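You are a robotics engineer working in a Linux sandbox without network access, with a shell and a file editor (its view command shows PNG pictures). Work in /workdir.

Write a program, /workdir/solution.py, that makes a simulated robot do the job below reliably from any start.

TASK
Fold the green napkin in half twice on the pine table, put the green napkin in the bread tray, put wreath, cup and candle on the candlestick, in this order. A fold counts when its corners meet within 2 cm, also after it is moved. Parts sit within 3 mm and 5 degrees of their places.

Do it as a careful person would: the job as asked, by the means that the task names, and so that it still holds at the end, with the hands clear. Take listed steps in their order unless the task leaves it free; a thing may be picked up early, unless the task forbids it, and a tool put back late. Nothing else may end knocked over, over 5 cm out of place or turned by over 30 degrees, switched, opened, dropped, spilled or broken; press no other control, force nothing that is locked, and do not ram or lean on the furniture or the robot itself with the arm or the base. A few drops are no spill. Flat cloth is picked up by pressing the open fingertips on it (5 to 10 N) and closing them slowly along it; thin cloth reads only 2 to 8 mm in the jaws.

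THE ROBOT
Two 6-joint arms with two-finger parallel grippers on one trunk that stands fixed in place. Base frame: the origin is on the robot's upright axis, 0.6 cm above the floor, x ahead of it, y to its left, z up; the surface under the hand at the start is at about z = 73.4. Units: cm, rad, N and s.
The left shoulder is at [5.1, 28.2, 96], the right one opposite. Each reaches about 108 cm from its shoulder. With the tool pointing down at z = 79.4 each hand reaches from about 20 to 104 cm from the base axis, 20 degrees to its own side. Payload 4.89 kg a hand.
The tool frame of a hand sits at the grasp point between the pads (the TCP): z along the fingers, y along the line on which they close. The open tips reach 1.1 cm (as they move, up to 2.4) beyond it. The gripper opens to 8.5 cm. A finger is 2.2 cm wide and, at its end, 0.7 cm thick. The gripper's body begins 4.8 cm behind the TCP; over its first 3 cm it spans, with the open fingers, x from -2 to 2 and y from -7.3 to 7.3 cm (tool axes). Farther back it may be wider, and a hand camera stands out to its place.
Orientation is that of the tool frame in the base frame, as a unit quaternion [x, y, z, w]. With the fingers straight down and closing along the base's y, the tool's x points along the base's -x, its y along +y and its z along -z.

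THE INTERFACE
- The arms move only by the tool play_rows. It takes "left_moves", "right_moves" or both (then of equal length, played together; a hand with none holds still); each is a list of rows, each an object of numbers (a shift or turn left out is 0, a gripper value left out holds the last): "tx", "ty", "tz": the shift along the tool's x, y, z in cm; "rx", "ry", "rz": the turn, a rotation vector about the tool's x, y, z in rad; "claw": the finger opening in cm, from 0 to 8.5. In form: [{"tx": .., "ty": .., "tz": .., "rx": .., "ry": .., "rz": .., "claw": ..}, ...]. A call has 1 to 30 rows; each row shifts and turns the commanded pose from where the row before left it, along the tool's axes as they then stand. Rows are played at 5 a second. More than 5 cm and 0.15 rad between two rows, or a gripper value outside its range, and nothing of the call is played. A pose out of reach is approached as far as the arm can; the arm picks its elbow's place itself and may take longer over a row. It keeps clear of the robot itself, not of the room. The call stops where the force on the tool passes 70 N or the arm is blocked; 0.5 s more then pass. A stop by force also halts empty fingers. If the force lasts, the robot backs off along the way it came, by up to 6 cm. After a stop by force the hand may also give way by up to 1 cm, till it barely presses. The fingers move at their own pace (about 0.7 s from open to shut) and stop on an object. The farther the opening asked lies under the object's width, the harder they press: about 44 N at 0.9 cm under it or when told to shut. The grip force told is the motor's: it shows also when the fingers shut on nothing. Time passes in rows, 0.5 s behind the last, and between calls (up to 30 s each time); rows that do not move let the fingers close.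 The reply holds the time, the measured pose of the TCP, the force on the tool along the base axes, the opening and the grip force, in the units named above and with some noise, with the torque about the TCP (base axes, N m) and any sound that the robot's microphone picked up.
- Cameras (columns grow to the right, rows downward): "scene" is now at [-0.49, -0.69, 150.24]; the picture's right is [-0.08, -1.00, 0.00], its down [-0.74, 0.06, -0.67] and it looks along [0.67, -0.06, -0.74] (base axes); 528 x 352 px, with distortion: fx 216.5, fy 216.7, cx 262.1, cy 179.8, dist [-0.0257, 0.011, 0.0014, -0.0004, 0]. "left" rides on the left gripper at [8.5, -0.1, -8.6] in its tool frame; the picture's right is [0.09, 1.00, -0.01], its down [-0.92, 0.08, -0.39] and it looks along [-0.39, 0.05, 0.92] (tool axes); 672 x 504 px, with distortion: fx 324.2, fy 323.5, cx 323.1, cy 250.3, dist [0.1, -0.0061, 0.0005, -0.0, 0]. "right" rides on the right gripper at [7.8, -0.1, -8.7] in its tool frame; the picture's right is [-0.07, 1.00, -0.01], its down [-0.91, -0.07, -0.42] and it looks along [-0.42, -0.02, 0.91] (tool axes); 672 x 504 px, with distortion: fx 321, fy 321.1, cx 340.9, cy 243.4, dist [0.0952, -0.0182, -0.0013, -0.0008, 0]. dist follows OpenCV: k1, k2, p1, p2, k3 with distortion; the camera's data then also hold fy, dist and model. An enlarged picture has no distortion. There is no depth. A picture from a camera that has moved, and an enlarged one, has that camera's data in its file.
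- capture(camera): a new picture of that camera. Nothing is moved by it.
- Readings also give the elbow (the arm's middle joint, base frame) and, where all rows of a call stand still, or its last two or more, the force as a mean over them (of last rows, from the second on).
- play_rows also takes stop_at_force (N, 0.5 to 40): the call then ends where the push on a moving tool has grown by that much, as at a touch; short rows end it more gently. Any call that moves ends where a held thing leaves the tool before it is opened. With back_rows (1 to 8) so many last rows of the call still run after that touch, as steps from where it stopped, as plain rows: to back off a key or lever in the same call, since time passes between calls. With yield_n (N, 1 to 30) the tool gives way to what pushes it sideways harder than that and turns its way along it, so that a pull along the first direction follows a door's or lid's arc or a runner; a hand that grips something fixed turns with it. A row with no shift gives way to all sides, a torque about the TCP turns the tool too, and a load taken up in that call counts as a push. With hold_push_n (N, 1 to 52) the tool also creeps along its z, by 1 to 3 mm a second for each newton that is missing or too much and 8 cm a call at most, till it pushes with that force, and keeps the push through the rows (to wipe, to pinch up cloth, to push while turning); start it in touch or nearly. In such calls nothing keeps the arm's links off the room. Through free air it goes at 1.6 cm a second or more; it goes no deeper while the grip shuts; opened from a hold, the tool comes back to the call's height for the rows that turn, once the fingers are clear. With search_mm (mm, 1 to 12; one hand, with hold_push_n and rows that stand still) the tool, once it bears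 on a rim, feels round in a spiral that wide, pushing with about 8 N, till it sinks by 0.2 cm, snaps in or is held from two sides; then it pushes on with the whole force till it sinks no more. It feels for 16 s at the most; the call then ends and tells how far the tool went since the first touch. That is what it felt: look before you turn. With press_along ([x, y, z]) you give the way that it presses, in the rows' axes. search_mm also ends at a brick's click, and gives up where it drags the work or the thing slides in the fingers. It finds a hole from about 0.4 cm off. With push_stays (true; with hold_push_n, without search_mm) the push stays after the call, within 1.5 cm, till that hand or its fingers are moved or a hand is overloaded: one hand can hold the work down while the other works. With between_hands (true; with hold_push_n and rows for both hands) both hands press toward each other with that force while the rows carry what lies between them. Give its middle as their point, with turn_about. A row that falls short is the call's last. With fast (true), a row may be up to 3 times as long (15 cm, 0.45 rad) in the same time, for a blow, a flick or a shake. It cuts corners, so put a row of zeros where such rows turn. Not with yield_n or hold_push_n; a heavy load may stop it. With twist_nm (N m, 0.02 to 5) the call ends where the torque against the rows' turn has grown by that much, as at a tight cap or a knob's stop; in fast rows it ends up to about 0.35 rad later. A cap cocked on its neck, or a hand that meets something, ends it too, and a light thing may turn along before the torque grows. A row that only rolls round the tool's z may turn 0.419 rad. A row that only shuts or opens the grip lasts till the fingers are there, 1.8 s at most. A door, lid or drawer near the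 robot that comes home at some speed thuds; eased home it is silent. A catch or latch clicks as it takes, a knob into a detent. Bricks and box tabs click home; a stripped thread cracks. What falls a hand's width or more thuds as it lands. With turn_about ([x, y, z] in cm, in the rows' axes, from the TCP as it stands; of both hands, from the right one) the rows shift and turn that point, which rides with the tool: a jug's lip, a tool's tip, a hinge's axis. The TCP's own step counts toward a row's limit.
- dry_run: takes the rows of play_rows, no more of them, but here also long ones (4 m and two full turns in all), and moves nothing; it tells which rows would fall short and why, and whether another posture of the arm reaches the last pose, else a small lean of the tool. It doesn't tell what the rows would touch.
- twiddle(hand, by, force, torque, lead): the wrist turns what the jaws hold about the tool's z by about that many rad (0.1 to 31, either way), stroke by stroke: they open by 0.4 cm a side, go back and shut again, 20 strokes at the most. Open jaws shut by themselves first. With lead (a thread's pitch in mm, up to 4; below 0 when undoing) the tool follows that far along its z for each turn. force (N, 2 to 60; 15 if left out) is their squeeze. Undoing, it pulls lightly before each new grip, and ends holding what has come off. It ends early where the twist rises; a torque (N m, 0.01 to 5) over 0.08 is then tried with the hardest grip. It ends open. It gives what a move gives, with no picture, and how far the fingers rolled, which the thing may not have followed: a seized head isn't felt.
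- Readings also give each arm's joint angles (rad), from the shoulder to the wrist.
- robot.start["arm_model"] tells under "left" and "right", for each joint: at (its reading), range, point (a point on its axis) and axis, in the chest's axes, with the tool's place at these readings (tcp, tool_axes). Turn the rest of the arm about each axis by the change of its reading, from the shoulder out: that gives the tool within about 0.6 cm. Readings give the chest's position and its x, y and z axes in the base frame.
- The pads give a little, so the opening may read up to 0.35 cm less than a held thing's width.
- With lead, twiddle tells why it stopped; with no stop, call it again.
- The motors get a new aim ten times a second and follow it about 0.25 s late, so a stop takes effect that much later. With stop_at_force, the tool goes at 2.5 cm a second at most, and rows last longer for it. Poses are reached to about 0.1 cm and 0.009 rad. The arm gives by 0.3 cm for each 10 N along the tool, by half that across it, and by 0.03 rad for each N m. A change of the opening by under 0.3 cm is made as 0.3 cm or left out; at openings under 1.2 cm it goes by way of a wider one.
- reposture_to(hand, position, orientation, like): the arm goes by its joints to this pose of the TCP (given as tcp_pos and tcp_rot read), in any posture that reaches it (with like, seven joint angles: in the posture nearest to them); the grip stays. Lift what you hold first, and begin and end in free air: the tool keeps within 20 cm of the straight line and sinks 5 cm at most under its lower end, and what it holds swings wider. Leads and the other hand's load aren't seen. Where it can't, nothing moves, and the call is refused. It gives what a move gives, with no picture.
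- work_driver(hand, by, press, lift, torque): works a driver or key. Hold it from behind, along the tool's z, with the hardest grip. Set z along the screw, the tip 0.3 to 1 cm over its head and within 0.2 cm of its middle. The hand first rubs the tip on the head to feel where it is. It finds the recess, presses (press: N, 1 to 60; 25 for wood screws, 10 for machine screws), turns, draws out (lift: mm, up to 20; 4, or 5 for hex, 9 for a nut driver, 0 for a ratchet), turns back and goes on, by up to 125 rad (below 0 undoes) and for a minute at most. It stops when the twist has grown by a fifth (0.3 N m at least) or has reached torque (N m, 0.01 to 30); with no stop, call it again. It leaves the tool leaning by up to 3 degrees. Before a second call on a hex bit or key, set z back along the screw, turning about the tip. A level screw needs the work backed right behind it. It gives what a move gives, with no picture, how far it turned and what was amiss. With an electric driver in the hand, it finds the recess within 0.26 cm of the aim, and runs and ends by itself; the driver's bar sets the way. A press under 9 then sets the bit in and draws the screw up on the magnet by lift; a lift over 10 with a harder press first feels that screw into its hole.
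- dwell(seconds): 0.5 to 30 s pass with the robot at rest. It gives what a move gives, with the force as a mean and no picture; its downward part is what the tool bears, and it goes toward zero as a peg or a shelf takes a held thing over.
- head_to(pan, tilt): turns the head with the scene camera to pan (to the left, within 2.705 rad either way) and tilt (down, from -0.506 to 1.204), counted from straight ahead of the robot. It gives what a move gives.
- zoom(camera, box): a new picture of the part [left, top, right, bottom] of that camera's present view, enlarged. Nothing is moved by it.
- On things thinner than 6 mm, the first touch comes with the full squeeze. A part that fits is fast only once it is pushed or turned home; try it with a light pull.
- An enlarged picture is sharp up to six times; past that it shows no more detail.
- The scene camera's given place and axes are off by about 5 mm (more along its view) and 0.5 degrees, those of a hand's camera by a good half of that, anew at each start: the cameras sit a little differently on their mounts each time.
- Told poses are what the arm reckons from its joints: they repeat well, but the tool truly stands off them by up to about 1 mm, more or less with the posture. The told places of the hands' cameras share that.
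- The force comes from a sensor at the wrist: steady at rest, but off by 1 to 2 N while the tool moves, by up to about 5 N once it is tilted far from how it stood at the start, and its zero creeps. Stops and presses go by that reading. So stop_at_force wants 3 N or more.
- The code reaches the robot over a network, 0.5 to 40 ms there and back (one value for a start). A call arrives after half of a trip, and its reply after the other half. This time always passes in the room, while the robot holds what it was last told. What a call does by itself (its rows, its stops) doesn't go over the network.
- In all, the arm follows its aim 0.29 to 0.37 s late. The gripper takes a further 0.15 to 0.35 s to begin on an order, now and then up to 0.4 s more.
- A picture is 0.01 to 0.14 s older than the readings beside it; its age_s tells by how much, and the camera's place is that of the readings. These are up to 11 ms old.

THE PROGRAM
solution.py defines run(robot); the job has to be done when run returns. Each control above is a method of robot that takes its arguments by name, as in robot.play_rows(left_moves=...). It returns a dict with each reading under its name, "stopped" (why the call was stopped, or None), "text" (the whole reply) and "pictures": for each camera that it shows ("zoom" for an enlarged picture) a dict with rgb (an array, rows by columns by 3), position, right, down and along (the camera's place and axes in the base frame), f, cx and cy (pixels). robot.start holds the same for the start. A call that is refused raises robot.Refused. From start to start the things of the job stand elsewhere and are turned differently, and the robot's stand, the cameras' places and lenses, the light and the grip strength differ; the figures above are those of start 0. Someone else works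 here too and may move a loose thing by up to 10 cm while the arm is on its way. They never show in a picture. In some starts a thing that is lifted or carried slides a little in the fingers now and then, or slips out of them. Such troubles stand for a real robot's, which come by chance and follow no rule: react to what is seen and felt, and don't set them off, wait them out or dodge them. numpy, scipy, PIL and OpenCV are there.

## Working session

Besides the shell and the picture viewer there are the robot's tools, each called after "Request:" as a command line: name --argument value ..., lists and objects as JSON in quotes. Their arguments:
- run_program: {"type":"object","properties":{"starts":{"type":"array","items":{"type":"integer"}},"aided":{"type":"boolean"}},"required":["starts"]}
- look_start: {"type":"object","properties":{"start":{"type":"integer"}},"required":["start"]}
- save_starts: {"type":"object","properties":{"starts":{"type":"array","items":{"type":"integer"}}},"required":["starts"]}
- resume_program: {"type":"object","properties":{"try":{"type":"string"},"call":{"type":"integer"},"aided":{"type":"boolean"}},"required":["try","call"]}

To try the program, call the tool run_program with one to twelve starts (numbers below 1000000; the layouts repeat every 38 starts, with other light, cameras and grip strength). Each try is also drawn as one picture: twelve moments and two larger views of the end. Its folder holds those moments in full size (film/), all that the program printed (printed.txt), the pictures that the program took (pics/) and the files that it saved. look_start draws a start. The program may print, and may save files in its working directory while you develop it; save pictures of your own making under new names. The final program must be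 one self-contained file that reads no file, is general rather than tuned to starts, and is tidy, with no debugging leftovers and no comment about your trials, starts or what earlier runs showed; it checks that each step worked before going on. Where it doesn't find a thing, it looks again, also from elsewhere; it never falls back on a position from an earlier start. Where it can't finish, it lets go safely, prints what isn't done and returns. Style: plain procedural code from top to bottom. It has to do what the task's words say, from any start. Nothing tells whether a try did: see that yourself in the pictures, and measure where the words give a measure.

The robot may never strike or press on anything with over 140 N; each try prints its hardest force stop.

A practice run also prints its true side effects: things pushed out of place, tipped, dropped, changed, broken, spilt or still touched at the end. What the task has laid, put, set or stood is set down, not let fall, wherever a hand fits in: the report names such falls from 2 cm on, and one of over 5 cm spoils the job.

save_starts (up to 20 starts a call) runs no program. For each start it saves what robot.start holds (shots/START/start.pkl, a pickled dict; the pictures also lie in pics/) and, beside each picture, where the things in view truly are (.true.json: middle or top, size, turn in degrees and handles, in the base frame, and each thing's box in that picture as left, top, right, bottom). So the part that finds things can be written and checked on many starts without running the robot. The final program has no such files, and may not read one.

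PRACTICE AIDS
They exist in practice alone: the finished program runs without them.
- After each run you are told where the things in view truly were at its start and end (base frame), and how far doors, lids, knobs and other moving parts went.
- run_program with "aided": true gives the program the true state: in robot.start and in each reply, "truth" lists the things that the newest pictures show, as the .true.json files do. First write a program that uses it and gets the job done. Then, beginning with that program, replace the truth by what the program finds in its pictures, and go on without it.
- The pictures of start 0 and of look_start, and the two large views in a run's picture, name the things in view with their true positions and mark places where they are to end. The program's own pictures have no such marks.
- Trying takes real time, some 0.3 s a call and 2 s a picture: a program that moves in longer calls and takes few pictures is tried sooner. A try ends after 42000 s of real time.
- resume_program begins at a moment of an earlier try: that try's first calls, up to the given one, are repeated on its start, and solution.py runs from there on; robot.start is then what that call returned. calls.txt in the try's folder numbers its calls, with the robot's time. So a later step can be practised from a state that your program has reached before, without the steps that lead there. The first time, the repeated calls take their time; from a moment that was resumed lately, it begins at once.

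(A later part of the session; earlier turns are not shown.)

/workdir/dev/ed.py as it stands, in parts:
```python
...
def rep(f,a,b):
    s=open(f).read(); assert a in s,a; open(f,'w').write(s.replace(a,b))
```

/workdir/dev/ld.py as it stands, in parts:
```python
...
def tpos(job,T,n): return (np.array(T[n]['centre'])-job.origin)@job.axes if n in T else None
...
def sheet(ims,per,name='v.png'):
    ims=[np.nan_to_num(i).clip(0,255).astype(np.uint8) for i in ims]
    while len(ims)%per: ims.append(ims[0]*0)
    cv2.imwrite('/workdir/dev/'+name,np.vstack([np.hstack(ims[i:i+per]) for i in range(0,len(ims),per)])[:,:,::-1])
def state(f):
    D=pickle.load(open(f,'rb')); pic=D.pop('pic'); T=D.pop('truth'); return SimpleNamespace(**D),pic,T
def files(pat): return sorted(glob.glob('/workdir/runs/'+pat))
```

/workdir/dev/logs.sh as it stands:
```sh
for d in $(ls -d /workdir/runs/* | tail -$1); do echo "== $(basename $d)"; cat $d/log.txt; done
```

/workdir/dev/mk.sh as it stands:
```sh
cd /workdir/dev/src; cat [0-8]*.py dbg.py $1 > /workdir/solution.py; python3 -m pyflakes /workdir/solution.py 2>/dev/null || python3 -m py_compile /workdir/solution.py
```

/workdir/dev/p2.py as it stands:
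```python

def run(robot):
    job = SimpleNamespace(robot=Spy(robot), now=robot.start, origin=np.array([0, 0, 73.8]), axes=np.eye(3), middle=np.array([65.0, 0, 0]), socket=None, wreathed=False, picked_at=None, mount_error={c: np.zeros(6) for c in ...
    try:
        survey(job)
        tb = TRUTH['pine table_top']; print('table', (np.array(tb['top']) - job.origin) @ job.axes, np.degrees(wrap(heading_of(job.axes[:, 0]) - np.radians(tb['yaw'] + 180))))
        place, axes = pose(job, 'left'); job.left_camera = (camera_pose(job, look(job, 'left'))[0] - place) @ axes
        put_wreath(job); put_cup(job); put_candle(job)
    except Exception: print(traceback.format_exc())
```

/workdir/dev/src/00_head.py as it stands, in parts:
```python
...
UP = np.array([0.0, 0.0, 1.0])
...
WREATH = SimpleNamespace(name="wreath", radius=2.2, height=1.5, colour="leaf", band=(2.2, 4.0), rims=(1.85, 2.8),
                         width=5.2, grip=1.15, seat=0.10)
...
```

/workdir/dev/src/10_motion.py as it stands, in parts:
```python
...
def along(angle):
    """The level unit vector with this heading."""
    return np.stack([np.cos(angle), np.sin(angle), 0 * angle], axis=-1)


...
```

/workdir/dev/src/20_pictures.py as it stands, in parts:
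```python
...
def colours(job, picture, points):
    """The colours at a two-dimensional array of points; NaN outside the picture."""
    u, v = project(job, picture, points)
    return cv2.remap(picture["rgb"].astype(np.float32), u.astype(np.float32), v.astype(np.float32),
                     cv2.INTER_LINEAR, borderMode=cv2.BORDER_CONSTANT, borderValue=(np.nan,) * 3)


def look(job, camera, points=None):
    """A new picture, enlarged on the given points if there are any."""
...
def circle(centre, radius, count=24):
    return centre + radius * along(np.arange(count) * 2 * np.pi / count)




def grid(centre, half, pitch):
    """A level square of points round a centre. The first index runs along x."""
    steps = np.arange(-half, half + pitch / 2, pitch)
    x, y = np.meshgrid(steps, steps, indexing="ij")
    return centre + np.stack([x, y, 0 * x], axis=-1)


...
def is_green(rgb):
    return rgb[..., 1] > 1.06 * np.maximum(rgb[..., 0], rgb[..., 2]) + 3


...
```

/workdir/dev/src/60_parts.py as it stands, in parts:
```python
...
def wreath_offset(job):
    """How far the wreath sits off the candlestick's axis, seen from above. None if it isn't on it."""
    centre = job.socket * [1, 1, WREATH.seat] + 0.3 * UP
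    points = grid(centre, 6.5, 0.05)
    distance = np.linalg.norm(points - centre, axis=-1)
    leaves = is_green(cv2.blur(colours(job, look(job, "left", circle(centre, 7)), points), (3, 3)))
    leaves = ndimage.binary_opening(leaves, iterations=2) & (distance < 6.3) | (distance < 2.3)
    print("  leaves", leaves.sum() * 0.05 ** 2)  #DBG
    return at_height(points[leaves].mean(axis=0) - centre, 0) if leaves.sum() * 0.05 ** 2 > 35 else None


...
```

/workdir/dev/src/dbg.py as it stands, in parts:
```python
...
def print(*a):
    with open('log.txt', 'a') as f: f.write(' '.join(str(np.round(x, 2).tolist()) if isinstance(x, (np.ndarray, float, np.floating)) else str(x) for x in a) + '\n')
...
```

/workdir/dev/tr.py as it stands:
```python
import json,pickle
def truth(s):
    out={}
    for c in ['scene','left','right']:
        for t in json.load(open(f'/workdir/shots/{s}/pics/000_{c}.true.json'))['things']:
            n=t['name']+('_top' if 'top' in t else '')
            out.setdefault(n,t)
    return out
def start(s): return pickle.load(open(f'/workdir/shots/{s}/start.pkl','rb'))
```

Request:
run_program --starts '[23,28,15]' --aided true

```text
start 23: the program ran to its end; ended at 183 s after 164 calls; force stops 0; side effects: the hand isn't clear of candle wreath; picture: runs/023_start23/film.png
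truly, at the start (base frame, cm): green napkin middle [69.9, -6.3, 73.8], its own corners [[51.0, 14.7, 73.8], [48.9, -25.2, 73.8], [88.9, -27.3, 73.8], [91.0, 12.6, 73.8]], 100% lying open; pine table top [77.2, -57.7, 73.8], turned 177.0 degrees; bread tray top [65.9, -44.0, 74.4], turned -87.0 degrees; brass candlestick middle [97.0, 19.3, 78.7], turned 85.0 degrees; leaf wreath middle [77.5, 27.7, 74.6], turned -101.0 degrees; drip cup middle [80.8, 17.1, 74.6], turned 71.0 degrees; red candle middle [64.6, 23.0, 75.2], turned -160.0 degrees; candle rest middle [64.4, 23.3, 74.3], turned -69.0 degrees
truly, at the end (base frame, cm): green napkin middle [69.9, -6.3, 73.8], its own corners [[51.0, 14.7, 73.8], [48.9, -25.2, 73.8], [88.9, -27.3, 73.8], [91.0, 12.6, 73.8]], 100% lying open; pine table top [77.2, -57.7, 73.8], turned 177.0 degrees; bread tray top [65.9, -44.0, 74.4], turned -87.0 degrees; brass candlestick middle [91.4, 21.3, 78.7], turned 84.0 degrees; leaf wreath middle [91.3, 21.2, 75.6], turned -103.0 degrees; drip cup middle [80.8, 17.1, 74.6], turned 71.0 degrees; red candle middle [64.6, 23.0, 75.2], turned -160.0 degrees; candle rest middle [64.4, 23.3, 74.3], turned -69.0 degrees

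start 28: the program ran to its end; ended at 180 s after 157 calls; force stops 0; side effects: the hand isn't clear of candle wreath; picture: runs/023_start28/film.png
truly, at the start (base frame, cm): green napkin middle [66.6, 4.6, 74.9], its own corners [[47.7, 25.6, 74.9], [45.6, -14.4, 74.9], [85.6, -16.4, 74.9], [87.6, 23.5, 74.9]], 100% lying open; pine table top [74.0, -46.9, 74.9], turned 177.0 degrees; bread tray top [69.9, -31.3, 75.5], turned -90.0 degrees; brass candlestick middle [74.5, 31.8, 79.6], turned 102.0 degrees; leaf wreath middle [62.9, 37.7, 75.7], turned -98.0 degrees; drip cup middle [59.9, 28.5, 75.7], turned 90.0 degrees; red candle middle [47.2, 37.1, 76.3], turned 96.0 degrees; bread tray middle [69.9, -31.3, 76.2], turned -90.0 degrees; candle rest middle [47.2, 37.5, 75.4], turned -84.0 degrees
truly, at the end (base frame, cm): green napkin middle [66.6, 4.6, 74.9], its own corners [[47.7, 25.6, 74.9], [45.6, -14.4, 74.9], [85.6, -16.4, 74.9], [87.6, 23.5, 74.9]], 100% lying open; pine table top [74.0, -46.9, 74.9], turned 177.0 degrees; bread tray top [69.9, -31.3, 75.5], turned -90.0 degrees; brass candlestick middle [74.4, 31.9, 79.6], turned 103.0 degrees; leaf wreath middle [74.3, 31.6, 76.6], turned -103.0 degrees; drip cup middle [59.9, 28.5, 75.7], turned 90.0 degrees; red candle middle [47.2, 37.1, 76.3], turned 96.0 degrees; candle rest middle [47.2, 37.5, 75.4], turned -84.0 degrees

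start 15: the program ran to its end; ended at 178 s after 182 calls; force stops 0; side effects: none; picture: runs/023_start15/film.png
truly, at the start (base frame, cm): green napkin middle [65.1, -1.2, 74.7], its own corners [[46.1, 19.8, 74.7], [44.2, -20.2, 74.7], [84.1, -22.1, 74.7], [86.1, 17.8, 74.7]], 100% lying open; pine table top [71.5, -50.3, 74.7], turned 178.0 degrees; bread tray top [67.1, -37.3, 75.3], turned -85.0 degrees; brass candlestick middle [78.3, 38.3, 79.6], turned 20.0 degrees; leaf wreath middle [61.3, 36.7, 75.5], turned 84.0 degrees; drip cup middle [62.8, 27.4, 75.5], turned 175.0 degrees; red candle middle [47.7, 33.1, 76.0], turned -11.0 degrees; candle rest middle [49.0, 33.3, 75.2], turned -155.0 degrees; bread tray middle [67.1, -37.3, 76.0], turned -85.0 degrees
truly, at the end (base frame, cm): green napkin middle [65.1, -1.2, 74.7], its own corners [[46.1, 19.8, 74.7], [44.2, -20.2, 74.7], [84.1, -22.1, 74.7], [86.1, 17.8, 74.7]], 100% lying open; pine table top [71.5, -50.3, 74.7], turned 178.0 degrees; bread tray top [67.1, -37.3, 75.3], turned -85.0 degrees; brass candlestick middle [78.2, 38.3, 79.6], turned 20.0 degrees; leaf wreath middle [78.2, 38.1, 76.5], turned 79.0 degrees; drip cup middle [78.3, 38.2, 82.7], turned 178.0 degrees; red candle middle [78.2, 38.4, 89.1], turned -45.0 degrees; candle rest middle [49.0, 33.3, 75.2], turned -155.0 degrees; door lever middle [113.0, 60.0, 102.8], turned to -0.0 degrees (shut 0.0, open 40.0)
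truly, parts that move: door lever turns from 0 (shut) to 40 (open) degrees: -0 at the start, -0 to -0 on the way, -0 at the end
```

```bash
cd /workdir/dev && sh logs.sh 3 | cut -c1-200
```

```text
== 023_start15
calib 743 0.04
table [34.95, -47.91, 0.02] 0.11
  not seen candlestick (0, 29)
  t 35.1 candlestick seen off [-0.08, 0.01] 4.91 0.76 0.6
  leaves 16.56
  t 41.4 wreath seen off [-0.08, 0.04] 2.06 0.77 0.6
  grip 5.2 27.9
  t 50.9 wreath seen off [0.08, 0.08] 0.9
  t 52.1 wreath seen off [0.04, 0.1] 0.92
  socket [-0.19, -0.09, 0.0] 0.69
  above seat -0.01
  t 65.6 candlestick seen off [-0.07, -0.03] 4.91 0.54 0.6
  leaves 39.26
  offset [-0.22, 0.35, 0.0]
  t 65.6 RESULT wreath [-0.2, -0.11] bottom/s 0.1 tilt 0 s 9.7
  above seat 0.07
  t 81.5 candlestick seen off [-0.01, 0.04] 4.91 0.42 0.6
  leaves 39.53
  offset [0.06, 0.31, 0.0]
  t 81.5 RESULT wreath [0.1, -0.1] bottom/s 0.1 tilt 0 s 9.7
  above seat 0.08
  t 97.9 candlestick seen off [-0.01, 0.04] 4.91 0.51 0.6
  leaves 39.53
  offset [-0.18, 0.34, 0.0]
  t 97.9 RESULT wreath [-0.1, -0.1] bottom/s 0.1 tilt 0 s 9.7
  above seat 0.04
  t 113.9 candlestick seen off [-0.07, 0.04] 4.96 0.4 0.6
  leaves 39.3
  offset [-0.06, 0.26, 0.0]
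  t 113.9 RESULT wreath [0.01, -0.2] bottom/s 0.1 tilt 0 s 9.7
  t 120.4 cup seen off [-0.06, 0.02] 2.71 0.77 0.6
  grip 5.41 27.8
  t 130.1 cup seen off [-0.15, -0.05] 0.85
  t 131.2 cup seen off [-0.16, -0.03] 0.83
  socket [-0.26, 0.01, 0.0] 0.68
  above seat 2.74
  t 137.7 ENDED stopped in row 3 (left hand): it sank and bears again, or is held from two sides [] ['<module>', 'run', 'put_cup', 'fit_ring', 'lower_ring']
  above seat 0.2
  cup rim [0.09, 0.0, 0.0] 0.62
  t 145.0 RESULT cup [0.1, -0.1] bottom/s 0.74 tilt 0 s 9.7
  t 150.8 candle seen off [-0.0, 0.21] 1.42 0.67
  grip 2.07 28.2 [-0.01, 0.03, 0.03]
  candle off [0.04, -0.11, 2.67] [0.25, 0.15] 0.24 top 16.69 socket [0.07, 0.08, 0.0]
  t 165.9 RESULT candle [0.11, -0.2] bottom/s 1.27 tilt 0 s 9.7
  candle off [-0.02, 0.02, 2.47] [0.05, 0.1] 0.12 top 16.49 socket [-0.04, 0.01, 0.0]
  t 167.0 RESULT candle [0.1, 0.1] bottom/s 1.25 tilt 0 s 9.7
  depth 2.39
  depth 2.43
  t 173.7 RESULT candle [-0.0, 0.1] bottom/s 0.74 tilt 0 s 9.7
  candle off [-0.04, 0.04, 1.66] [0.39, 0.27] -0.38 top 11.66 socket False
  t 178.4 RESULT candle [-0.0, 0.1] bottom/s 0.74 tilt 0 s 9.7
== 023_start23
calib 769 0.03
table [35.11, -53.45, 0.05] -0.09
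  no circles candlestick 0.3
  t 40.6 candlestick seen off [-0.0, 0.0] 4.96 0.83 0.6
  leaves 16.56
  t 47.1 wreath seen off [0.05, -0.08] 2.1 0.83 0.6
  grip 5.12 30.3
  t 56.5 wreath seen off [-0.04, -0.02] 0.82
  t 57.7 wreath seen off [-0.08, 0.02] 0.92
  socket [-0.12, -0.06, 0.0] 0.66
  above seat -0.01
  t 71.6 candlestick seen off [0.01, -0.04] 4.96 0.53 0.6
  leaves 39.87
  offset [-0.14, 0.5, 0.0]
  t 71.6 RESULT wreath [-0.1, -0.01] bottom/s 0.1 tilt 0 s 9.8
  above seat -0.07
  t 87.8 candlestick seen off [-0.03, -0.02] 4.96 0.47 0.6
  leaves 39.75
  offset [-0.07, 0.37, 0.0]
  t 87.8 RESULT wreath [-0.09, -0.21] bottom/s 0.1 tilt 0 s 9.8
  above seat 0.04
  t 104.3 candlestick seen off [-0.03, -0.02] 4.96 0.52 0.6
  leaves 39.57
  offset [-0.16, 0.44, 0.0]
  t 104.3 RESULT wreath [-0.19, -0.11] bottom/s 0.1 tilt 0 s 9.8
  above seat 0.04
  t 120.7 candlestick seen off [0.07, 0.05] 4.96 0.46 0.6
  leaves 39.2
  offset [-0.1, 0.39, 0.0]
  t 120.7 RESULT wreath [0.01, -0.2] bottom/s 0.1 tilt 0 s 9.8
  above seat -0.08
  t 137.0 candlestick seen off [0.02, -0.01] 4.96 0.47 0.6
  leaves 39.42
  offset [-0.07, 0.36, 0.0]
  t 137.0 RESULT wreath [0.01, -0.2] bottom/s 0.1 tilt 0 s 9.8
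  above seat -0.02
  t 153.4 candlestick seen off [0.07, 0.05] 4.96 0.51 0.6
  leaves 39.61
  offset [-0.15, 0.39, 0.0]
  t 153.4 RESULT wreath [-0.09, -0.11] bottom/s 0.1 tilt 0 s 9.8
  above seat -0.01
  t 169.6 candlestick seen off [0.02, 0.05] 5.02 0.46 0.6
  leaves 38.67
  offset [-0.0, 0.3, 0.0]
  t 169.6 RESULT wreath [0.01, -0.2] bottom/s 0.1 tilt 0 s 9.8
  above seat 0.0
Traceback (most recent call last):
  File "solution.py", line 885, in run
    put_wreath(job); put_cup(job); put_candle(job)
    ~~~~~~~~~~^^^^^
  File "solution.py", line 665, in put_wreath
    raise RuntimeError("the wreath does not sit in its place")
RuntimeError: the wreath does not sit in its place

== 023_start28
calib 719 0.03
table [34.88, -43.3, -0.02] 0.25
  t 35.5 candlestick seen off [-0.03, -0.04] 4.68 0.71 0.6
  leaves 16.56
  t 42.2 wreath seen off [-0.09, 0.03] 2.02 0.82 0.6
  grip 5.01 29.9
  t 52.4 wreath seen off [0.01, -0.0] 0.87
  t 53.7 wreath seen off [-0.01, -0.06] 0.87
  socket [-0.09, -0.02, 0.0] 0.64
  above seat 0.04
  t 66.9 candlestick seen off [-0.08, -0.02] 4.74 0.43 0.6
  leaves 36.75
  offset [0.04, 0.54, 0.0]
  t 66.9 RESULT wreath [0.0, 0.0] bottom/s 0.11 tilt 0 s 9.4
  above seat -0.02
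  t 83.6 candlestick seen off [-0.08, 0.05] 4.74 0.36 0.6
  leaves 36.46
  offset [-0.12, 0.28, 0.0]
  t 83.6 RESULT wreath [0.01, -0.2] bottom/s 0.11 tilt 0 s 9.4
  above seat -0.01
  t 100.3 candlestick seen off [-0.08, 0.05] 4.74 0.31 0.6
  leaves 35.92
  offset [-0.05, 0.31, 0.0]
  t 100.3 RESULT wreath [0.01, -0.2] bottom/s 0.11 tilt 0 s 9.4
  above seat 0.07
  t 116.9 candlestick seen off [-0.02, 0.11] 4.74 0.35 0.6
  leaves 36.15
  offset [-0.12, 0.32, 0.0]
  t 116.9 RESULT wreath [-0.1, -0.1] bottom/s 0.11 tilt 0 s 9.4
  above seat -0.06
  t 133.6 candlestick seen off [-0.02, 0.01] 4.74 0.33 0.6
  leaves 36.42
  offset [-0.09, 0.31, 0.0]
  t 133.6 RESULT wreath [0.01, -0.3] bottom/s 0.11 tilt 0 s 9.4
  above seat -0.03
  t 150.1 candlestick seen off [-0.08, 0.05] 4.74 0.37 0.6
  leaves 35.68
  offset [-0.12, 0.37, 0.0]
  t 150.1 RESULT wreath [-0.1, -0.1] bottom/s 0.11 tilt 0 s 9.4
  above seat -0.0
  t 166.8 candlestick seen off [-0.02, -0.05] 4.68 0.37 0.6
  leaves 36.69
  offset [-0.12, 0.29, 0.0]
  t 166.8 RESULT wreath [-0.09, -0.2] bottom/s 0.11 tilt 0 s 9.4
  above seat -0.01
Traceback (most recent call last):
  File "solution.py", line 885, in run
    put_wreath(job); put_cup(job); put_candle(job)
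    ~~~~~~~~~~^^^^^
  File "solution.py", line 665, in put_wreath
    raise RuntimeError("the wreath does not sit in its place")
RuntimeError: the wreath does not sit in its place
```

```bash
cd /workdir/dev && cat > t_w.py <<'EOF'
exec(open('/workdir/dev/ld.py').read())
ims=[]
for s in (15,23,28):
  for f in files(f'023_start{s}/*wreath_offset*.pkl')[1:3]:
    job,pic,T=state(f)
    centre = job.socket * [1, 1, WREATH.seat] + 0.3 * UP
    pts=grid(centre,6.5,0.028); rgb=colours(job,pic,pts)
    ims.append(rgb[::-1,::-1])
sheet(ims,3)
EOF
python3 t_w.py
```

```text
(no output)
```

View /workdir/dev/v.png

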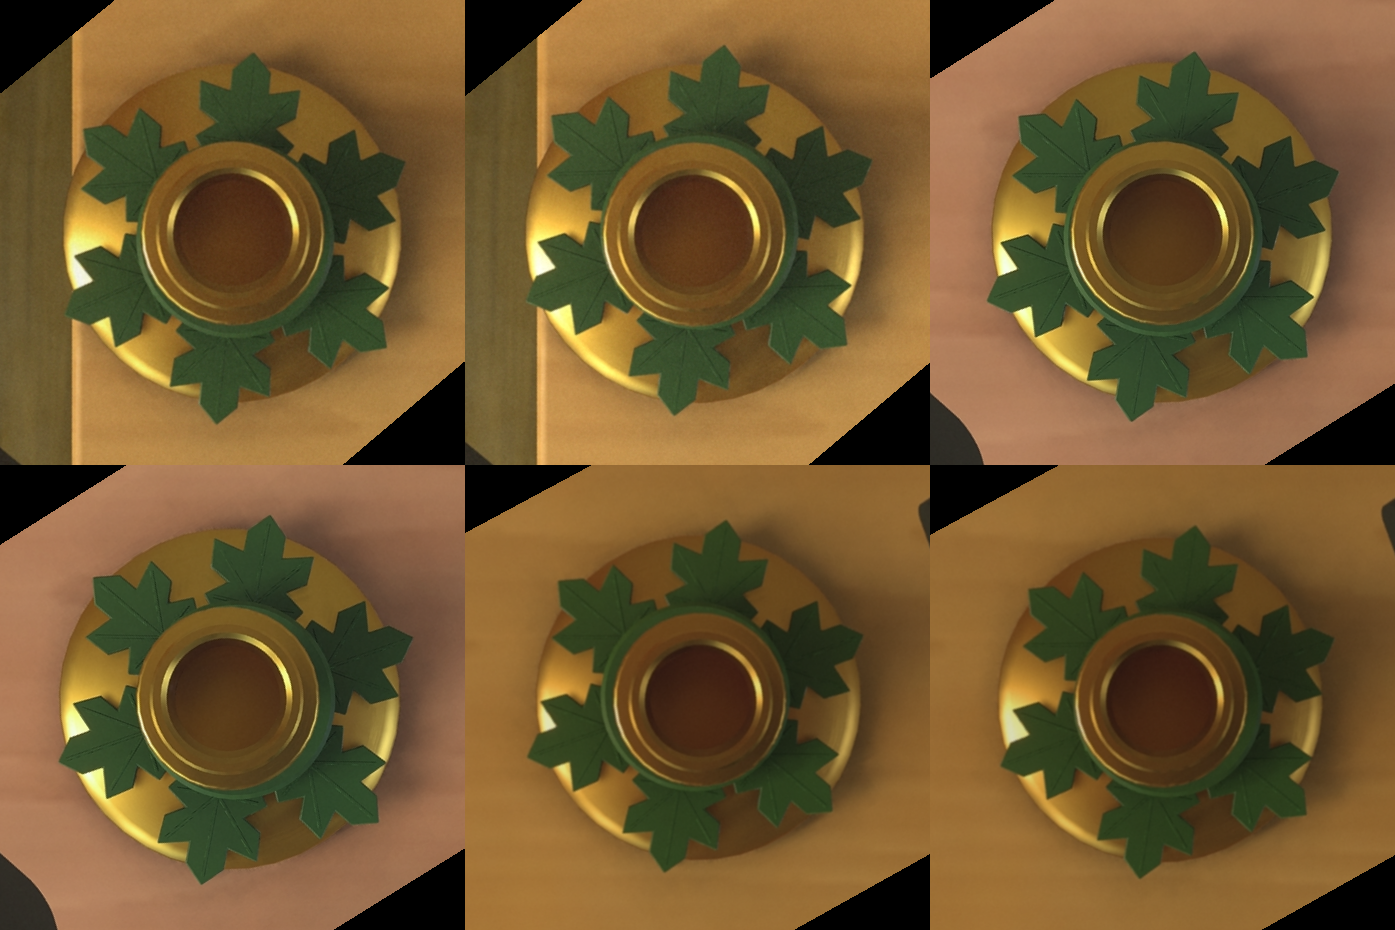

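```bash
cd /workdir/dev && cat > t_w.py <<'EOF'
exec(open('/workdir/dev/ld.py').read())
ims=[]
for s in (15,23,28):
  for k,f in enumerate(files(f'023_start{s}/*wreath_offset*.pkl')[1:]):
    job,pic,T=state(f)
    centre = job.socket * [1, 1, WREATH.seat] + 0.3 * UP
    points = grid(centre, 6.5, 0.05)
    distance = np.linalg.norm(points - centre, axis=-1)
    rgb=cv2.blur(colours(job, pic, points), (3, 3))
    leaves = is_green(rgb)
    leaves = ndimage.binary_opening(leaves, iterations=2) & (distance < 6.3) | (distance < 2.3)
    c,r=cv2.minEnclosingCircle(points[leaves][:,:2].astype(np.float32))
    ang=np.arctan2(*(points-centre)[...,1::-1].transpose(2,0,1))
    ph=np.angle((np.exp(6j*ang)*(leaves&(distance>4.3))).sum())/6
    tips=[]
    for j in range(6):
        d=along(ph+j*np.pi/3); tips.append(((points[leaves]-centre)@d).max())
    tips=np.array(tips); est=(tips[:,None]*along(ph+np.arange(6)*np.pi/3)).sum(0)/3
    print(s,(points[leaves].mean(0)-centre)[:2], np.array(c)-centre[:2], est[:2], 'true',(tpos(job,T,'leaf wreath')-centre)[:2],(tpos(job,T,'brass candlestick')-centre)[:2],tips, T['leaf wreath']['yaw'])
    if k<2: ims.append(cv2.resize(np.where(leaves[...,None],rgb+80,rgb)[::-1,::-1],None,fx=1.7,fy=1.7))
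print(T['leaf wreath'])
sheet(ims,3)
EOF
python3 t_w.py
```

```text
15 [-0.22  0.35] [-0.17 -0.01] [-0.2   0.59] true [-0.13 -0.08] [0.07 0.03] [4.93 4.94 5.17 5.27 4.36 3.78] 82.0
15 [0.06 0.31] [ 0.05 -0.05] [0.04 0.61] true [ 0.07 -0.07] [-0.03  0.03] [5.2  5.06 5.07 5.09 4.25 3.76] 80.0
15 [-0.18  0.34] [-0.17 -0.02] [-0.18  0.63] true [-0.13 -0.08] [-0.03  0.03] [4.96 4.94 5.17 5.3  4.31 3.7 ] 80.0
15 [-0.06  0.26] [-0.05 -0.11] [-0.08  0.6 ] true [-0.02 -0.17] [-0.03  0.03] [5.08 4.91 5.02 5.14 4.36 3.58] 79.0
23 [-0.14  0.5 ] [-0.12 -0.02] [-0.16  0.78] true [-0.11  0.04] [-0.01  0.04] [5.03 5.02 5.16 5.27 4.34 3.25] -103.0
23 [-0.07  0.37] [-0.08 -0.1 ] [-0.09  0.71] true [-0.11 -0.06] [-0.02  0.14] [5.11 5.01 5.06 5.22 4.38 3.32] -104.0
23 [-0.16  0.44] [-0.2  -0.05] [-0.23  0.76] true [-0.21  0.03] [-0.02  0.14] [4.99 4.95 5.16 5.37 4.41 3.25] -103.0
23 [-0.1   0.39] [-0.12 -0.1 ] [-0.16  0.69] true [-0.11 -0.06] [-0.12  0.14] [5.06 4.94 5.08 5.27 4.44 3.31] -104.0
23 [-0.07  0.36] [-0.12 -0.1 ] [-0.17  0.7 ] true [-0.11 -0.06] [-0.12  0.14] [5.05 4.94 5.1  5.26 4.43 3.32] -103.0
23 [-0.15  0.39] [-0.18 -0.05] [-0.22  0.74] true [-0.21  0.03] [-0.12  0.14] [4.99 4.95 5.16 5.32 4.41 3.28] -103.0
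23 [-0.   0.3] [-0.02 -0.27] [-0.07  0.54] true [-0.01 -0.25] [-0.02 -0.05] [5.17 4.89 4.89 5.12 4.53 3.46] -103.0
28 [0.04 0.54] [0.02 0.05] [-0.    0.82] true [0.08 0.02] [0.08 0.02] [4.92 4.9  4.92 4.88 3.98 3.05] -103.0
28 [-0.12  0.28] [-0.13 -0.12] [-0.18  0.62] true [-0.01 -0.18] [-0.02  0.02] [4.78 4.63 4.77 4.99 4.21 3.18] -102.0
28 [-0.05  0.31] [-0.08 -0.15] [-0.12  0.62] true [-0.01 -0.18] [-0.02  0.02] [4.84 4.69 4.75 4.94 4.22 3.19] -102.0
28 [-0.12  0.32] [-0.17 -0.12] [-0.21  0.65] true [-0.12 -0.09] [-0.02  0.02] [4.74 4.66 4.8  5.05 4.21 3.13] -102.0
28 [-0.09  0.31] [-0.13 -0.12] [-0.16  0.64] true [-0.01 -0.18] [-0.03  0.12] [4.79 4.69 4.8  5.   4.21 3.18] -103.0
28 [-0.12  0.37] [-0.17 -0.14] [-0.22  0.64] true [-0.12 -0.09] [-0.02  0.02] [4.74 4.63 4.82 5.04 4.2  3.15] -102.0
28 [-0.12  0.29] [-0.15 -0.11] [-0.19  0.65] true [-0.12 -0.09] [-0.03  0.12] [4.75 4.65 4.83 5.01 4.22 3.15] -103.0
{'name': 'leaf wreath', 'centre': [74.3, 31.7, 76.6], 'size': [8.8, 10.1, 1.5], 'yaw': -103.0, 'tilt': 0, 'foot_top_z': [75.9, 77.4]}
```

View /workdir/dev/v.png

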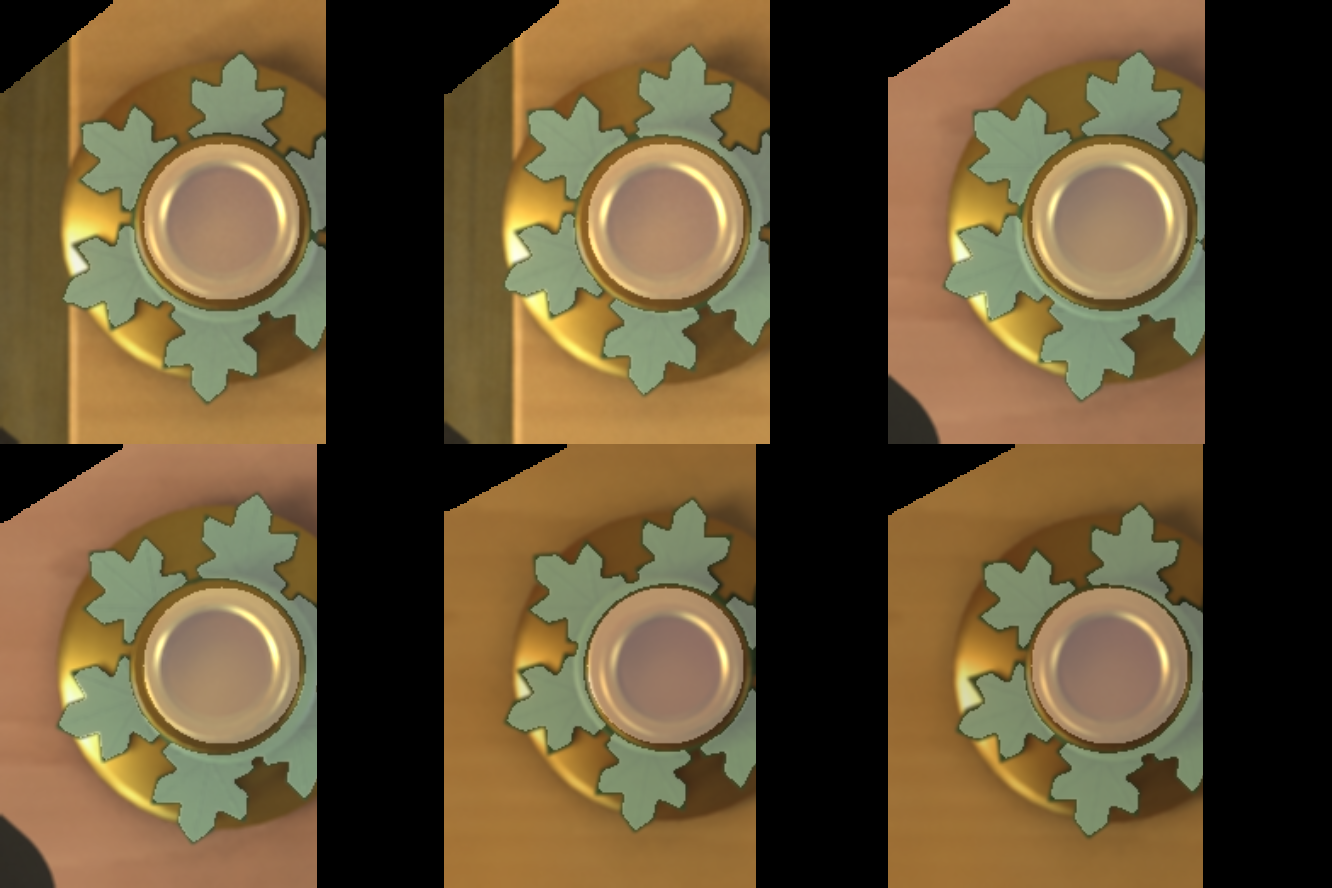

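```bash
cd /workdir/dev && sed -i 's/rgb=cv2.blur(colours(job, pic, points), (3, 3))/rgb=cv2.blur(np.nan_to_num(colours(job, pic, points)), (3, 3))/' t_w.py && python3 t_w.py | cut -c1-100
```

```text
15 [-0.21 -0.07] [-0.19 -0.04] [-0.19 -0.05] true [-0.13 -0.08] [0.07 0.03] [4.94 4.93 5.16 5.27 5.2
15 [ 0.06 -0.1 ] [ 0.05 -0.05] [ 0.04 -0.05] true [ 0.07 -0.07] [-0.03  0.03] [5.2  5.06 5.07 5.09 5
15 [-0.18 -0.06] [-0.17 -0.02] [-0.18 -0.01] true [-0.13 -0.08] [-0.03  0.03] [4.96 4.94 5.17 5.3  5
15 [-0.06 -0.17] [-0.05 -0.12] [-0.07 -0.14] true [-0.02 -0.17] [-0.03  0.03] [5.08 4.91 5.02 5.14 5
23 [-0.15 -0.02] [-0.12 -0.02] [-0.13 -0.02] true [-0.11  0.04] [-0.01  0.04] [5.03 5.02 5.16 5.27 5
23 [-0.09 -0.17] [-0.08 -0.1 ] [-0.08 -0.1 ] true [-0.11 -0.06] [-0.02  0.14] [5.11 5.01 5.06 5.22 5
23 [-0.18 -0.11] [-0.2  -0.05] [-0.2  -0.05] true [-0.21  0.03] [-0.02  0.14] [4.99 4.95 5.16 5.37 5
23 [-0.13 -0.19] [-0.12 -0.1 ] [-0.14 -0.12] true [-0.11 -0.06] [-0.12  0.14] [5.06 4.93 5.08 5.27 5
23 [-0.1 -0.2] [-0.12 -0.1 ] [-0.13 -0.11] true [-0.11 -0.06] [-0.12  0.14] [5.05 4.94 5.1  5.26 5.2
23 [-0.17 -0.15] [-0.18 -0.06] [-0.19 -0.07] true [-0.21  0.03] [-0.12  0.14] [4.99 4.95 5.16 5.32 5
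23 [-0.04 -0.33] [-0.03 -0.28] [-0.03 -0.28] true [-0.01 -0.25] [-0.02 -0.05] [5.17 4.89 4.89 5.13 5
28 [0.03 0.09] [0.02 0.05] [0.02 0.05] true [0.08 0.02] [0.08 0.02] [4.92 4.9  4.92 4.88 4.79 4.84] 
28 [-0.13 -0.18] [-0.13 -0.12] [-0.14 -0.15] true [-0.01 -0.18] [-0.02  0.02] [4.78 4.63 4.77 4.99 5
28 [-0.08 -0.21] [-0.08 -0.15] [-0.08 -0.15] true [-0.01 -0.18] [-0.02  0.02] [4.84 4.69 4.75 4.94 5
28 [-0.15 -0.17] [-0.17 -0.12] [-0.17 -0.12] true [-0.12 -0.09] [-0.02  0.02] [4.74 4.66 4.8  5.05 5
28 [-0.11 -0.17] [-0.13 -0.12] [-0.13 -0.13] true [-0.01 -0.18] [-0.03  0.12] [4.79 4.69 4.8  5.   5
28 [-0.15 -0.16] [-0.17 -0.14] [-0.17 -0.13] true [-0.12 -0.09] [-0.02  0.02] [4.74 4.63 4.82 5.04 5
28 [-0.14 -0.16] [-0.15 -0.11] [-0.16 -0.11] true [-0.12 -0.09] [-0.03  0.12] [4.75 4.65 4.83 5.   5
{'name': 'leaf wreath', 'centre': [74.3, 31.7, 76.6], 'size': [8.8, 10.1, 1.5], 'yaw': -103.0, 'tilt
```

```bash
cd /workdir/dev && cat ed.py && python3 - <<'EOF'
exec(open('/workdir/dev/ed.py').read())
rep('60_parts.py','leaves = is_green(cv2.blur(colours(job, look(job, "left", circle(centre, 7)), points), (3, 3)))','leaves = is_green(cv2.GaussianBlur(colours(job, look(job, "left", circle(centre, 7)), points), (3, 3), 0))')
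rep('60_parts.py','(distance < 6.3)','(distance < 6)')
rep('60_parts.py','0.05 ** 2 > 35 else','0.05 ** 2 > 28 else')
EOF
sh mk.sh ../p2.py; cat lib0.py | head -80; cat all.txt
```

```text
import os
os.chdir('/workdir/dev/src')
def sub(f,a,b,new):
    s=open(f).read(); i=s.index(a); j=s.index(b,i) if b else len(s); open(f,'w').write(s[:i]+new+s[j:])
def rep(f,a,b):
    s=open(f).read(); assert a in s,a; open(f,'w').write(s.replace(a,b))
import pickle, json
import numpy as np
import cv2
from scipy.spatial.transform import Rotation as Rot

DOWN = np.diag([-1.0, 1.0, -1.0])
S = {}

def rz(a): return Rot.from_rotvec([0, 0, a]).as_matrix()
def ry(a): return Rot.from_rotvec([0, a, 0]).as_matrix()
def rx(a): return Rot.from_rotvec([a, 0, 0]).as_matrix()

def note(r):
    if 'left_tcp_pos' in r: S['r'] = r
    if 'truth' in r:
        for t in (r['truth']['things'] if isinstance(r['truth'], dict) else r['truth']):
            S.setdefault('T', {})[t['name'] + ('_top' if 'top' in t else '')] = t
    return r

def pose(h):
    r = S['r']
    return np.array(r[h + '_tcp_pos'], float), Rot.from_quat(r[h + '_tcp_rot']).as_matrix()

def rows_for(p, R, path):
    out = []
    for q, Q, c in path:
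        t = R.T @ (q - p); w = Rot.from_matrix(R.T @ Q).as_rotvec()
        row = dict(zip(['tx', 'ty', 'tz', 'rx', 'ry', 'rz'], [float(v) for v in (*t, *w)]))
        if c is not None: row['claw'] = float(c)
        out.append(row); p, R = q, Q
    return out

def play(robot, paths, **kw):
    rows = {h: rows_for(*pose(h), path) for h, path in paths.items()}
    n = len(next(iter(rows.values())))
    for i in range(0, n, 30):
        r = note(robot.play_rows(**{h + '_moves': v[i:i + 30] for h, v in rows.items()}, **kw))
        if r['stopped']:
            (print('stopped:', r['stopped'][:70]) if 'as was asked' not in r['stopped'] else 0); break
    return r

def line(p, R, q, Q, n, c=None):
    w = Rot.from_matrix(R.T @ Q).as_rotvec()
    return [(p + (q - p) * k / n, R @ Rot.from_rotvec(w * k / n).as_matrix(), c) for k in range(1, n + 1)]

def move(robot, goals, step=4.5, turn=0.14, claw=None, **kw):
    n = 1
    for h, (q, Q) in goals.items():
        p, R = pose(h)
        n = max(n, int(np.ceil(np.linalg.norm(np.array(q) - p) / step)), int(np.ceil(Rot.from_matrix(R.T @ Q).magnitude() / turn)))
    return play(robot, {h: line(*pose(h), np.array(q, float), Q, n, claw) for h, (q, Q) in goals.items()}, **kw)

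def snap(robot, cam, name, box=None):
    r = robot.capture(camera=cam) if box is None else robot.zoom(camera=cam, box=box)
    if 'left_tcp_pos' in r: note(r)
    p = r['pictures'][cam if box is None else 'zoom']
    pickle.dump({'pic': p, 'truth': r.get('truth'), 'r': {k: v for k, v in S['r'].items() if k.startswith(('left_', 'right_'))}}, open(name + '.pkl', 'wb'))
    return p

def show(tag, hs=('left', 'right')):
    r = S['r']
    for h in hs:
        print(tag, 't', r['time'], h, r[h + '_tcp_pos'], 'F', r[h + '_wrist_force'], 'M', r[h + '_moment'], 'gap', r[h + '_finger_gap'], r[h + '_grasp_force'])

def zoom_at(robot, cam, pt, half, name):
    p = robot.capture(camera=cam)['pictures'][cam]
    v = np.array(pt) - p['position']; d = v @ p['along']
    u = p['cx'] + p['f'] * (v @ p['right']) / d; w = p['cy'] + p['f'] * (v @ p['down']) / d
    s = half * p['f'] / d
    H, W = p['rgb'].shape[:2]
    return snap(robot, cam, name, [int(max(0, u - s * 4 / 3)), int(max(0, w - s)), int(min(W, u + s * 4 / 3)), int(min(H, w + s))])


LAY=[[70.9, -5.0], [61.0, -8.6], [56.6, -6.2], [63.4, -2.4], [62.1, -0.1], [53.4, 5.3], [60.6, -7.3], [69.4, 1.2], [60.2, -3.7], [59.6, 4.9], [63.7, 0.3], [57.2, -4.5], [64.5, 8.7], [77.2, 5.5], [64.3, 5.0], [65.1, -1.2], [69.9, -9.0], [62.5, -3.6], [64.2, -1.8], [71.9, -10.3], [58.7, 8.0], [53.4, 6.7], [69.6, -4.9], [69.9, -6.3], [59.3, 2.8], [60.9, 0.0], [72.8, 15.9], [61.3, -5.6], [66.6, 4.6], [73.0, -4.9], [50.6, 8.1], [62.3, -12.4], [58.7, -5.6], [58.6, -10.3], [71.6, 2.3], [68.0, -6.0], [69.2, 2.9], [63.1, -9.3]]

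def layout():
    return int(np.argmin(np.linalg.norm(np.array(LAY) - S['T']['green napkin']['centre'][:2], axis=1)))

def reach(w):
    return float(np.interp(w, [0, 2, 4, 6, 8.5], [2.46, 2.47, 2.31, 1.95, 1.15]))
== 0 [49.74, 25.83, 106.74] [52.17, -20.5, 104.41] [-0.086, 0.834]
    green napkin [70.9, -5.0, 73.5] [[50.8, -24.9, 73.5], [90.8, -25.2, 73.5], [91.1, 14.8, 73.5], [51.1, 15.1, 73.5]]
    pine table_top [77.3, -55.2, 73.4] [68.0, 185.0] 177.0 None
    bread tray_top [60.7, -39.4, 74.1] [25.0, 25.0] -92.0 None
    brass candlestick [91.0, 24.1, 78.3] [9.8, 9.8, 9.8] -118.0 0
    leaf wreath [70.6, 32.0, 74.2] [9.2, 10.6, 1.6] -85.0 0
    drip cup [74.2, 22.1, 74.2] [5.5, 5.5, 1.6] -80.0 0
    red candle [57.7, 27.0, 74.9] [2.1, 2.1, 14.5] 93.0 90
    candle rest [57.6, 27.4, 74.0] [9.8, 3.1, 1.1] -82.0 0
    bread tray [60.7, -39.4, 74.8] [26.2, 26.2, 2.7] -92.0 0
== 1 [67.81, 31.68, 100.18] [62.05, -19.01, 99.48] [-0.098, 0.871]
    green napkin [61.0, -8.6, 73.7] [[79.9, -29.7, 73.7], [82.1, 10.3, 73.7], [42.1, 12.4, 73.7], [39.9, -27.5, 73.7]]
    pine table_top [70.7, -57.9, 73.7] [68.0, 185.0] -179.0 None
    bread tray_top [61.2, -45.1, 74.3] [25.1, 25.1] -93.0 None
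    brass candlestick [86.4, 24.8, 78.4] [9.4, 9.4, 9.4] 29.0 0
    leaf wreath [55.1, 27.6, 74.5] [8.8, 10.2, 1.5] 87.0 0
    drip cup [59.6, 18.5, 74.5] [5.3, 5.3, 1.5] -94.0 0
    red candle [43.2, 25.6, 75.0] [2.0, 2.0, 14.0] -42.0 88
    bread tray [61.2, -45.1, 74.9] [26.2, 26.2, 2.4] -93.0 0
    candle rest [42.6, 25.4, 74.2] [9.4, 3.0, 1.0] -63.0 0
== 2 [64.7, 43.26, 103.06] [52.8, -18.65, 106.95] [-0.098, 0.892]
    green napkin [56.6, -6.2, 74.6] [[75.9, -26.9, 74.6], [77.3, 13.1, 74.6], [37.3, 14.5, 74.6], [35.9, -25.5, 74.6]]
    pine table_top [68.8, -56.2, 74.6] [68.0, 185.0] 180.0 None
    bread tray_top [60.9, -41.1, 75.2] [24.8, 24.8] -98.0 None
    brass candlestick [78.9, 25.1, 79.4] [9.6, 9.6, 9.6] 0.0 0
    leaf wreath [50.8, 29.5, 75.3] [9.0, 10.4, 1.5] 59.0 0
    drip cup [65.1, 21.8, 75.3] [5.4, 5.4, 1.5] -69.0 0
    red candle [40.9, 24.0, 76.0] [2.1, 2.1, 14.3] 95.0 90
    bread tray [60.9, -41.1, 75.9] [25.9, 25.9, 2.6] -98.0 0
    candle rest [40.9, 24.4, 75.1] [9.6, 3.1, 1.1] -85.0 0
```

Request:
run_program --starts '[23,28,5,31]' --aided true

```text
start 23: the program ran to its end; ended at 146 s after 139 calls; force stops 0; side effects: none; picture: runs/024_start23/film.png
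truly, at the start (base frame, cm): green napkin middle [69.9, -6.3, 73.8], its own corners [[51.0, 14.7, 73.8], [48.9, -25.2, 73.8], [88.9, -27.3, 73.8], [91.0, 12.6, 73.8]], 100% lying open; pine table top [77.2, -57.7, 73.8], turned 177.0 degrees; bread tray top [65.9, -44.0, 74.4], turned -87.0 degrees; brass candlestick middle [97.0, 19.3, 78.7], turned 85.0 degrees; leaf wreath middle [77.5, 27.7, 74.6], turned -101.0 degrees; drip cup middle [80.8, 17.1, 74.6], turned 71.0 degrees; red candle middle [64.6, 23.0, 75.2], turned -160.0 degrees; candle rest middle [64.4, 23.3, 74.3], turned -69.0 degrees
truly, at the end (base frame, cm): green napkin middle [69.9, -6.3, 73.8], its own corners [[51.0, 14.7, 73.8], [48.9, -25.2, 73.8], [88.9, -27.3, 73.8], [91.0, 12.6, 73.8]], 100% lying open; pine table top [77.2, -57.7, 73.8], turned 177.0 degrees; bread tray top [65.9, -44.0, 74.4], turned -87.0 degrees; brass candlestick middle [96.7, 19.5, 78.7], turned 84.0 degrees; leaf wreath middle [96.9, 19.6, 75.6], turned -103.0 degrees; drip cup middle [96.8, 19.5, 81.8], turned 69.0 degrees; red candle middle [96.5, 19.8, 88.3], turned -49.0 degrees; candle rest middle [64.5, 23.4, 74.3], turned -69.0 degrees; door lever middle [120.7, 51.7, 101.9], turned to -0.0 degrees (shut 0.0, open 40.0)
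truly, parts that move: door lever turns from 0 (shut) to 40 (open) degrees: -0 at the start, -0 to -0 on the way, -0 at the end

start 28: the program ran to its end; ended at 133 s after 136 calls; force stops 0; side effects: none; picture: runs/024_start28/film.png
truly, at the start (base frame, cm): green napkin middle [66.6, 4.6, 74.9], its own corners [[47.7, 25.6, 74.9], [45.6, -14.4, 74.9], [85.6, -16.4, 74.9], [87.6, 23.5, 74.9]], 100% lying open; pine table top [74.0, -46.9, 74.9], turned 177.0 degrees; bread tray top [69.9, -31.3, 75.5], turned -90.0 degrees; brass candlestick middle [74.5, 31.8, 79.6], turned 102.0 degrees; leaf wreath middle [62.9, 37.7, 75.7], turned -98.0 degrees; drip cup middle [59.9, 28.5, 75.7], turned 90.0 degrees; red candle middle [47.2, 37.1, 76.3], turned 96.0 degrees; bread tray middle [69.9, -31.3, 76.2], turned -90.0 degrees; candle rest middle [47.2, 37.5, 75.4], turned -84.0 degrees
truly, at the end (base frame, cm): green napkin middle [66.6, 4.6, 74.9], its own corners [[47.7, 25.6, 74.9], [45.6, -14.4, 74.9], [85.6, -16.4, 74.9], [87.6, 23.5, 74.9]], 100% lying open; pine table top [74.0, -46.9, 74.9], turned 177.0 degrees; bread tray top [69.9, -31.3, 75.5], turned -90.0 degrees; brass candlestick middle [74.5, 31.8, 79.6], turned 102.0 degrees; leaf wreath middle [74.4, 31.7, 76.6], turned -98.0 degrees; drip cup middle [74.6, 31.8, 82.6], turned 90.0 degrees; red candle middle [74.5, 31.8, 88.8], turned -62.0 degrees; candle rest middle [47.2, 37.5, 75.4], turned -84.0 degrees

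start 5: the program ran to its end; ended at 186 s after 166 calls; force stops 0; side effects: none; picture: runs/024_start5/film.png
truly, at the start (base frame, cm): green napkin middle [53.4, 5.3, 74.1], its own corners [[33.2, 25.1, 74.1], [33.5, -14.9, 74.1], [73.5, -14.6, 74.1], [73.2, 25.4, 74.1]], 100% lying open; pine table top [69.6, -44.9, 74.0], turned -177.0 degrees; bread tray top [63.2, -34.2, 74.7], turned -88.0 degrees; brass candlestick middle [73.4, 36.5, 78.9], turned 168.0 degrees; leaf wreath middle [48.5, 41.3, 74.8], turned 44.0 degrees; drip cup middle [62.8, 29.7, 74.8], turned -91.0 degrees; red candle middle [39.3, 36.7, 75.3], turned -172.0 degrees; candle rest middle [38.7, 35.7, 74.6], turned -53.0 degrees
truly, at the end (base frame, cm): green napkin middle [53.4, 5.3, 74.1], its own corners [[33.2, 25.1, 74.1], [33.5, -14.9, 74.1], [73.5, -14.6, 74.1], [73.2, 25.4, 74.1]], 100% lying open; pine table top [69.6, -44.9, 74.0], turned -177.0 degrees; bread tray top [63.2, -34.2, 74.7], turned -88.0 degrees; brass candlestick middle [73.0, 36.7, 78.9], turned 169.0 degrees; leaf wreath middle [73.2, 36.8, 75.8], turned 47.0 degrees; drip cup middle [73.0, 36.8, 81.9], turned -87.0 degrees; red candle middle [73.0, 36.8, 88.3], turned -58.0 degrees; candle rest middle [38.8, 35.7, 74.6], turned -52.0 degrees; door lever middle [101.5, 68.5, 102.1], turned to -0.0 degrees (shut 0.0, open 40.0)
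truly, parts that move: door lever turns from 0 (shut) to 40 (open) degrees: -0 at the start, -0 to -0 on the way, -0 at the end

start 31: the program ran to its end; ended at 241 s after 235 calls; force stops 0; side effects: none; picture: runs/024_start31/film.png
truly, at the start (base frame, cm): green napkin middle [62.3, -12.4, 74.9], its own corners [[43.2, 8.4, 74.9], [41.6, -31.6, 74.9], [81.5, -33.2, 74.9], [83.1, 6.8, 74.9]], 100% lying open; pine table top [68.2, -62.2, 74.9], turned 177.0 degrees; bread tray top [52.6, -47.8, 75.5], turned -94.0 degrees; brass candlestick middle [88.2, 3.2, 79.6], turned 4.0 degrees; leaf wreath middle [65.2, 27.2, 75.7], turned 22.0 degrees; drip cup middle [71.9, 14.6, 75.7], turned -99.0 degrees; red candle middle [46.5, 19.8, 76.2], turned -176.0 degrees; candle rest middle [46.5, 20.7, 75.4], turned -138.0 degrees; bread tray middle [52.6, -47.8, 76.1], turned -94.0 degrees
truly, at the end (base frame, cm): green napkin middle [62.3, -12.4, 74.9], its own corners [[43.2, 8.4, 74.9], [41.6, -31.6, 74.9], [81.5, -33.2, 74.9], [83.1, 6.8, 74.9]], 100% lying open; pine table top [68.2, -62.2, 74.9], turned 177.0 degrees; bread tray top [52.6, -47.8, 75.5], turned -94.0 degrees; brass candlestick middle [88.2, 3.2, 79.6], turned 4.0 degrees; leaf wreath middle [88.4, 3.3, 76.6], turned 18.0 degrees; drip cup middle [88.2, 3.2, 82.6], turned -95.0 degrees; red candle middle [88.1, 3.2, 88.8], turned -64.0 degrees; candle rest middle [46.5, 20.7, 75.4], turned -138.0 degrees
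```

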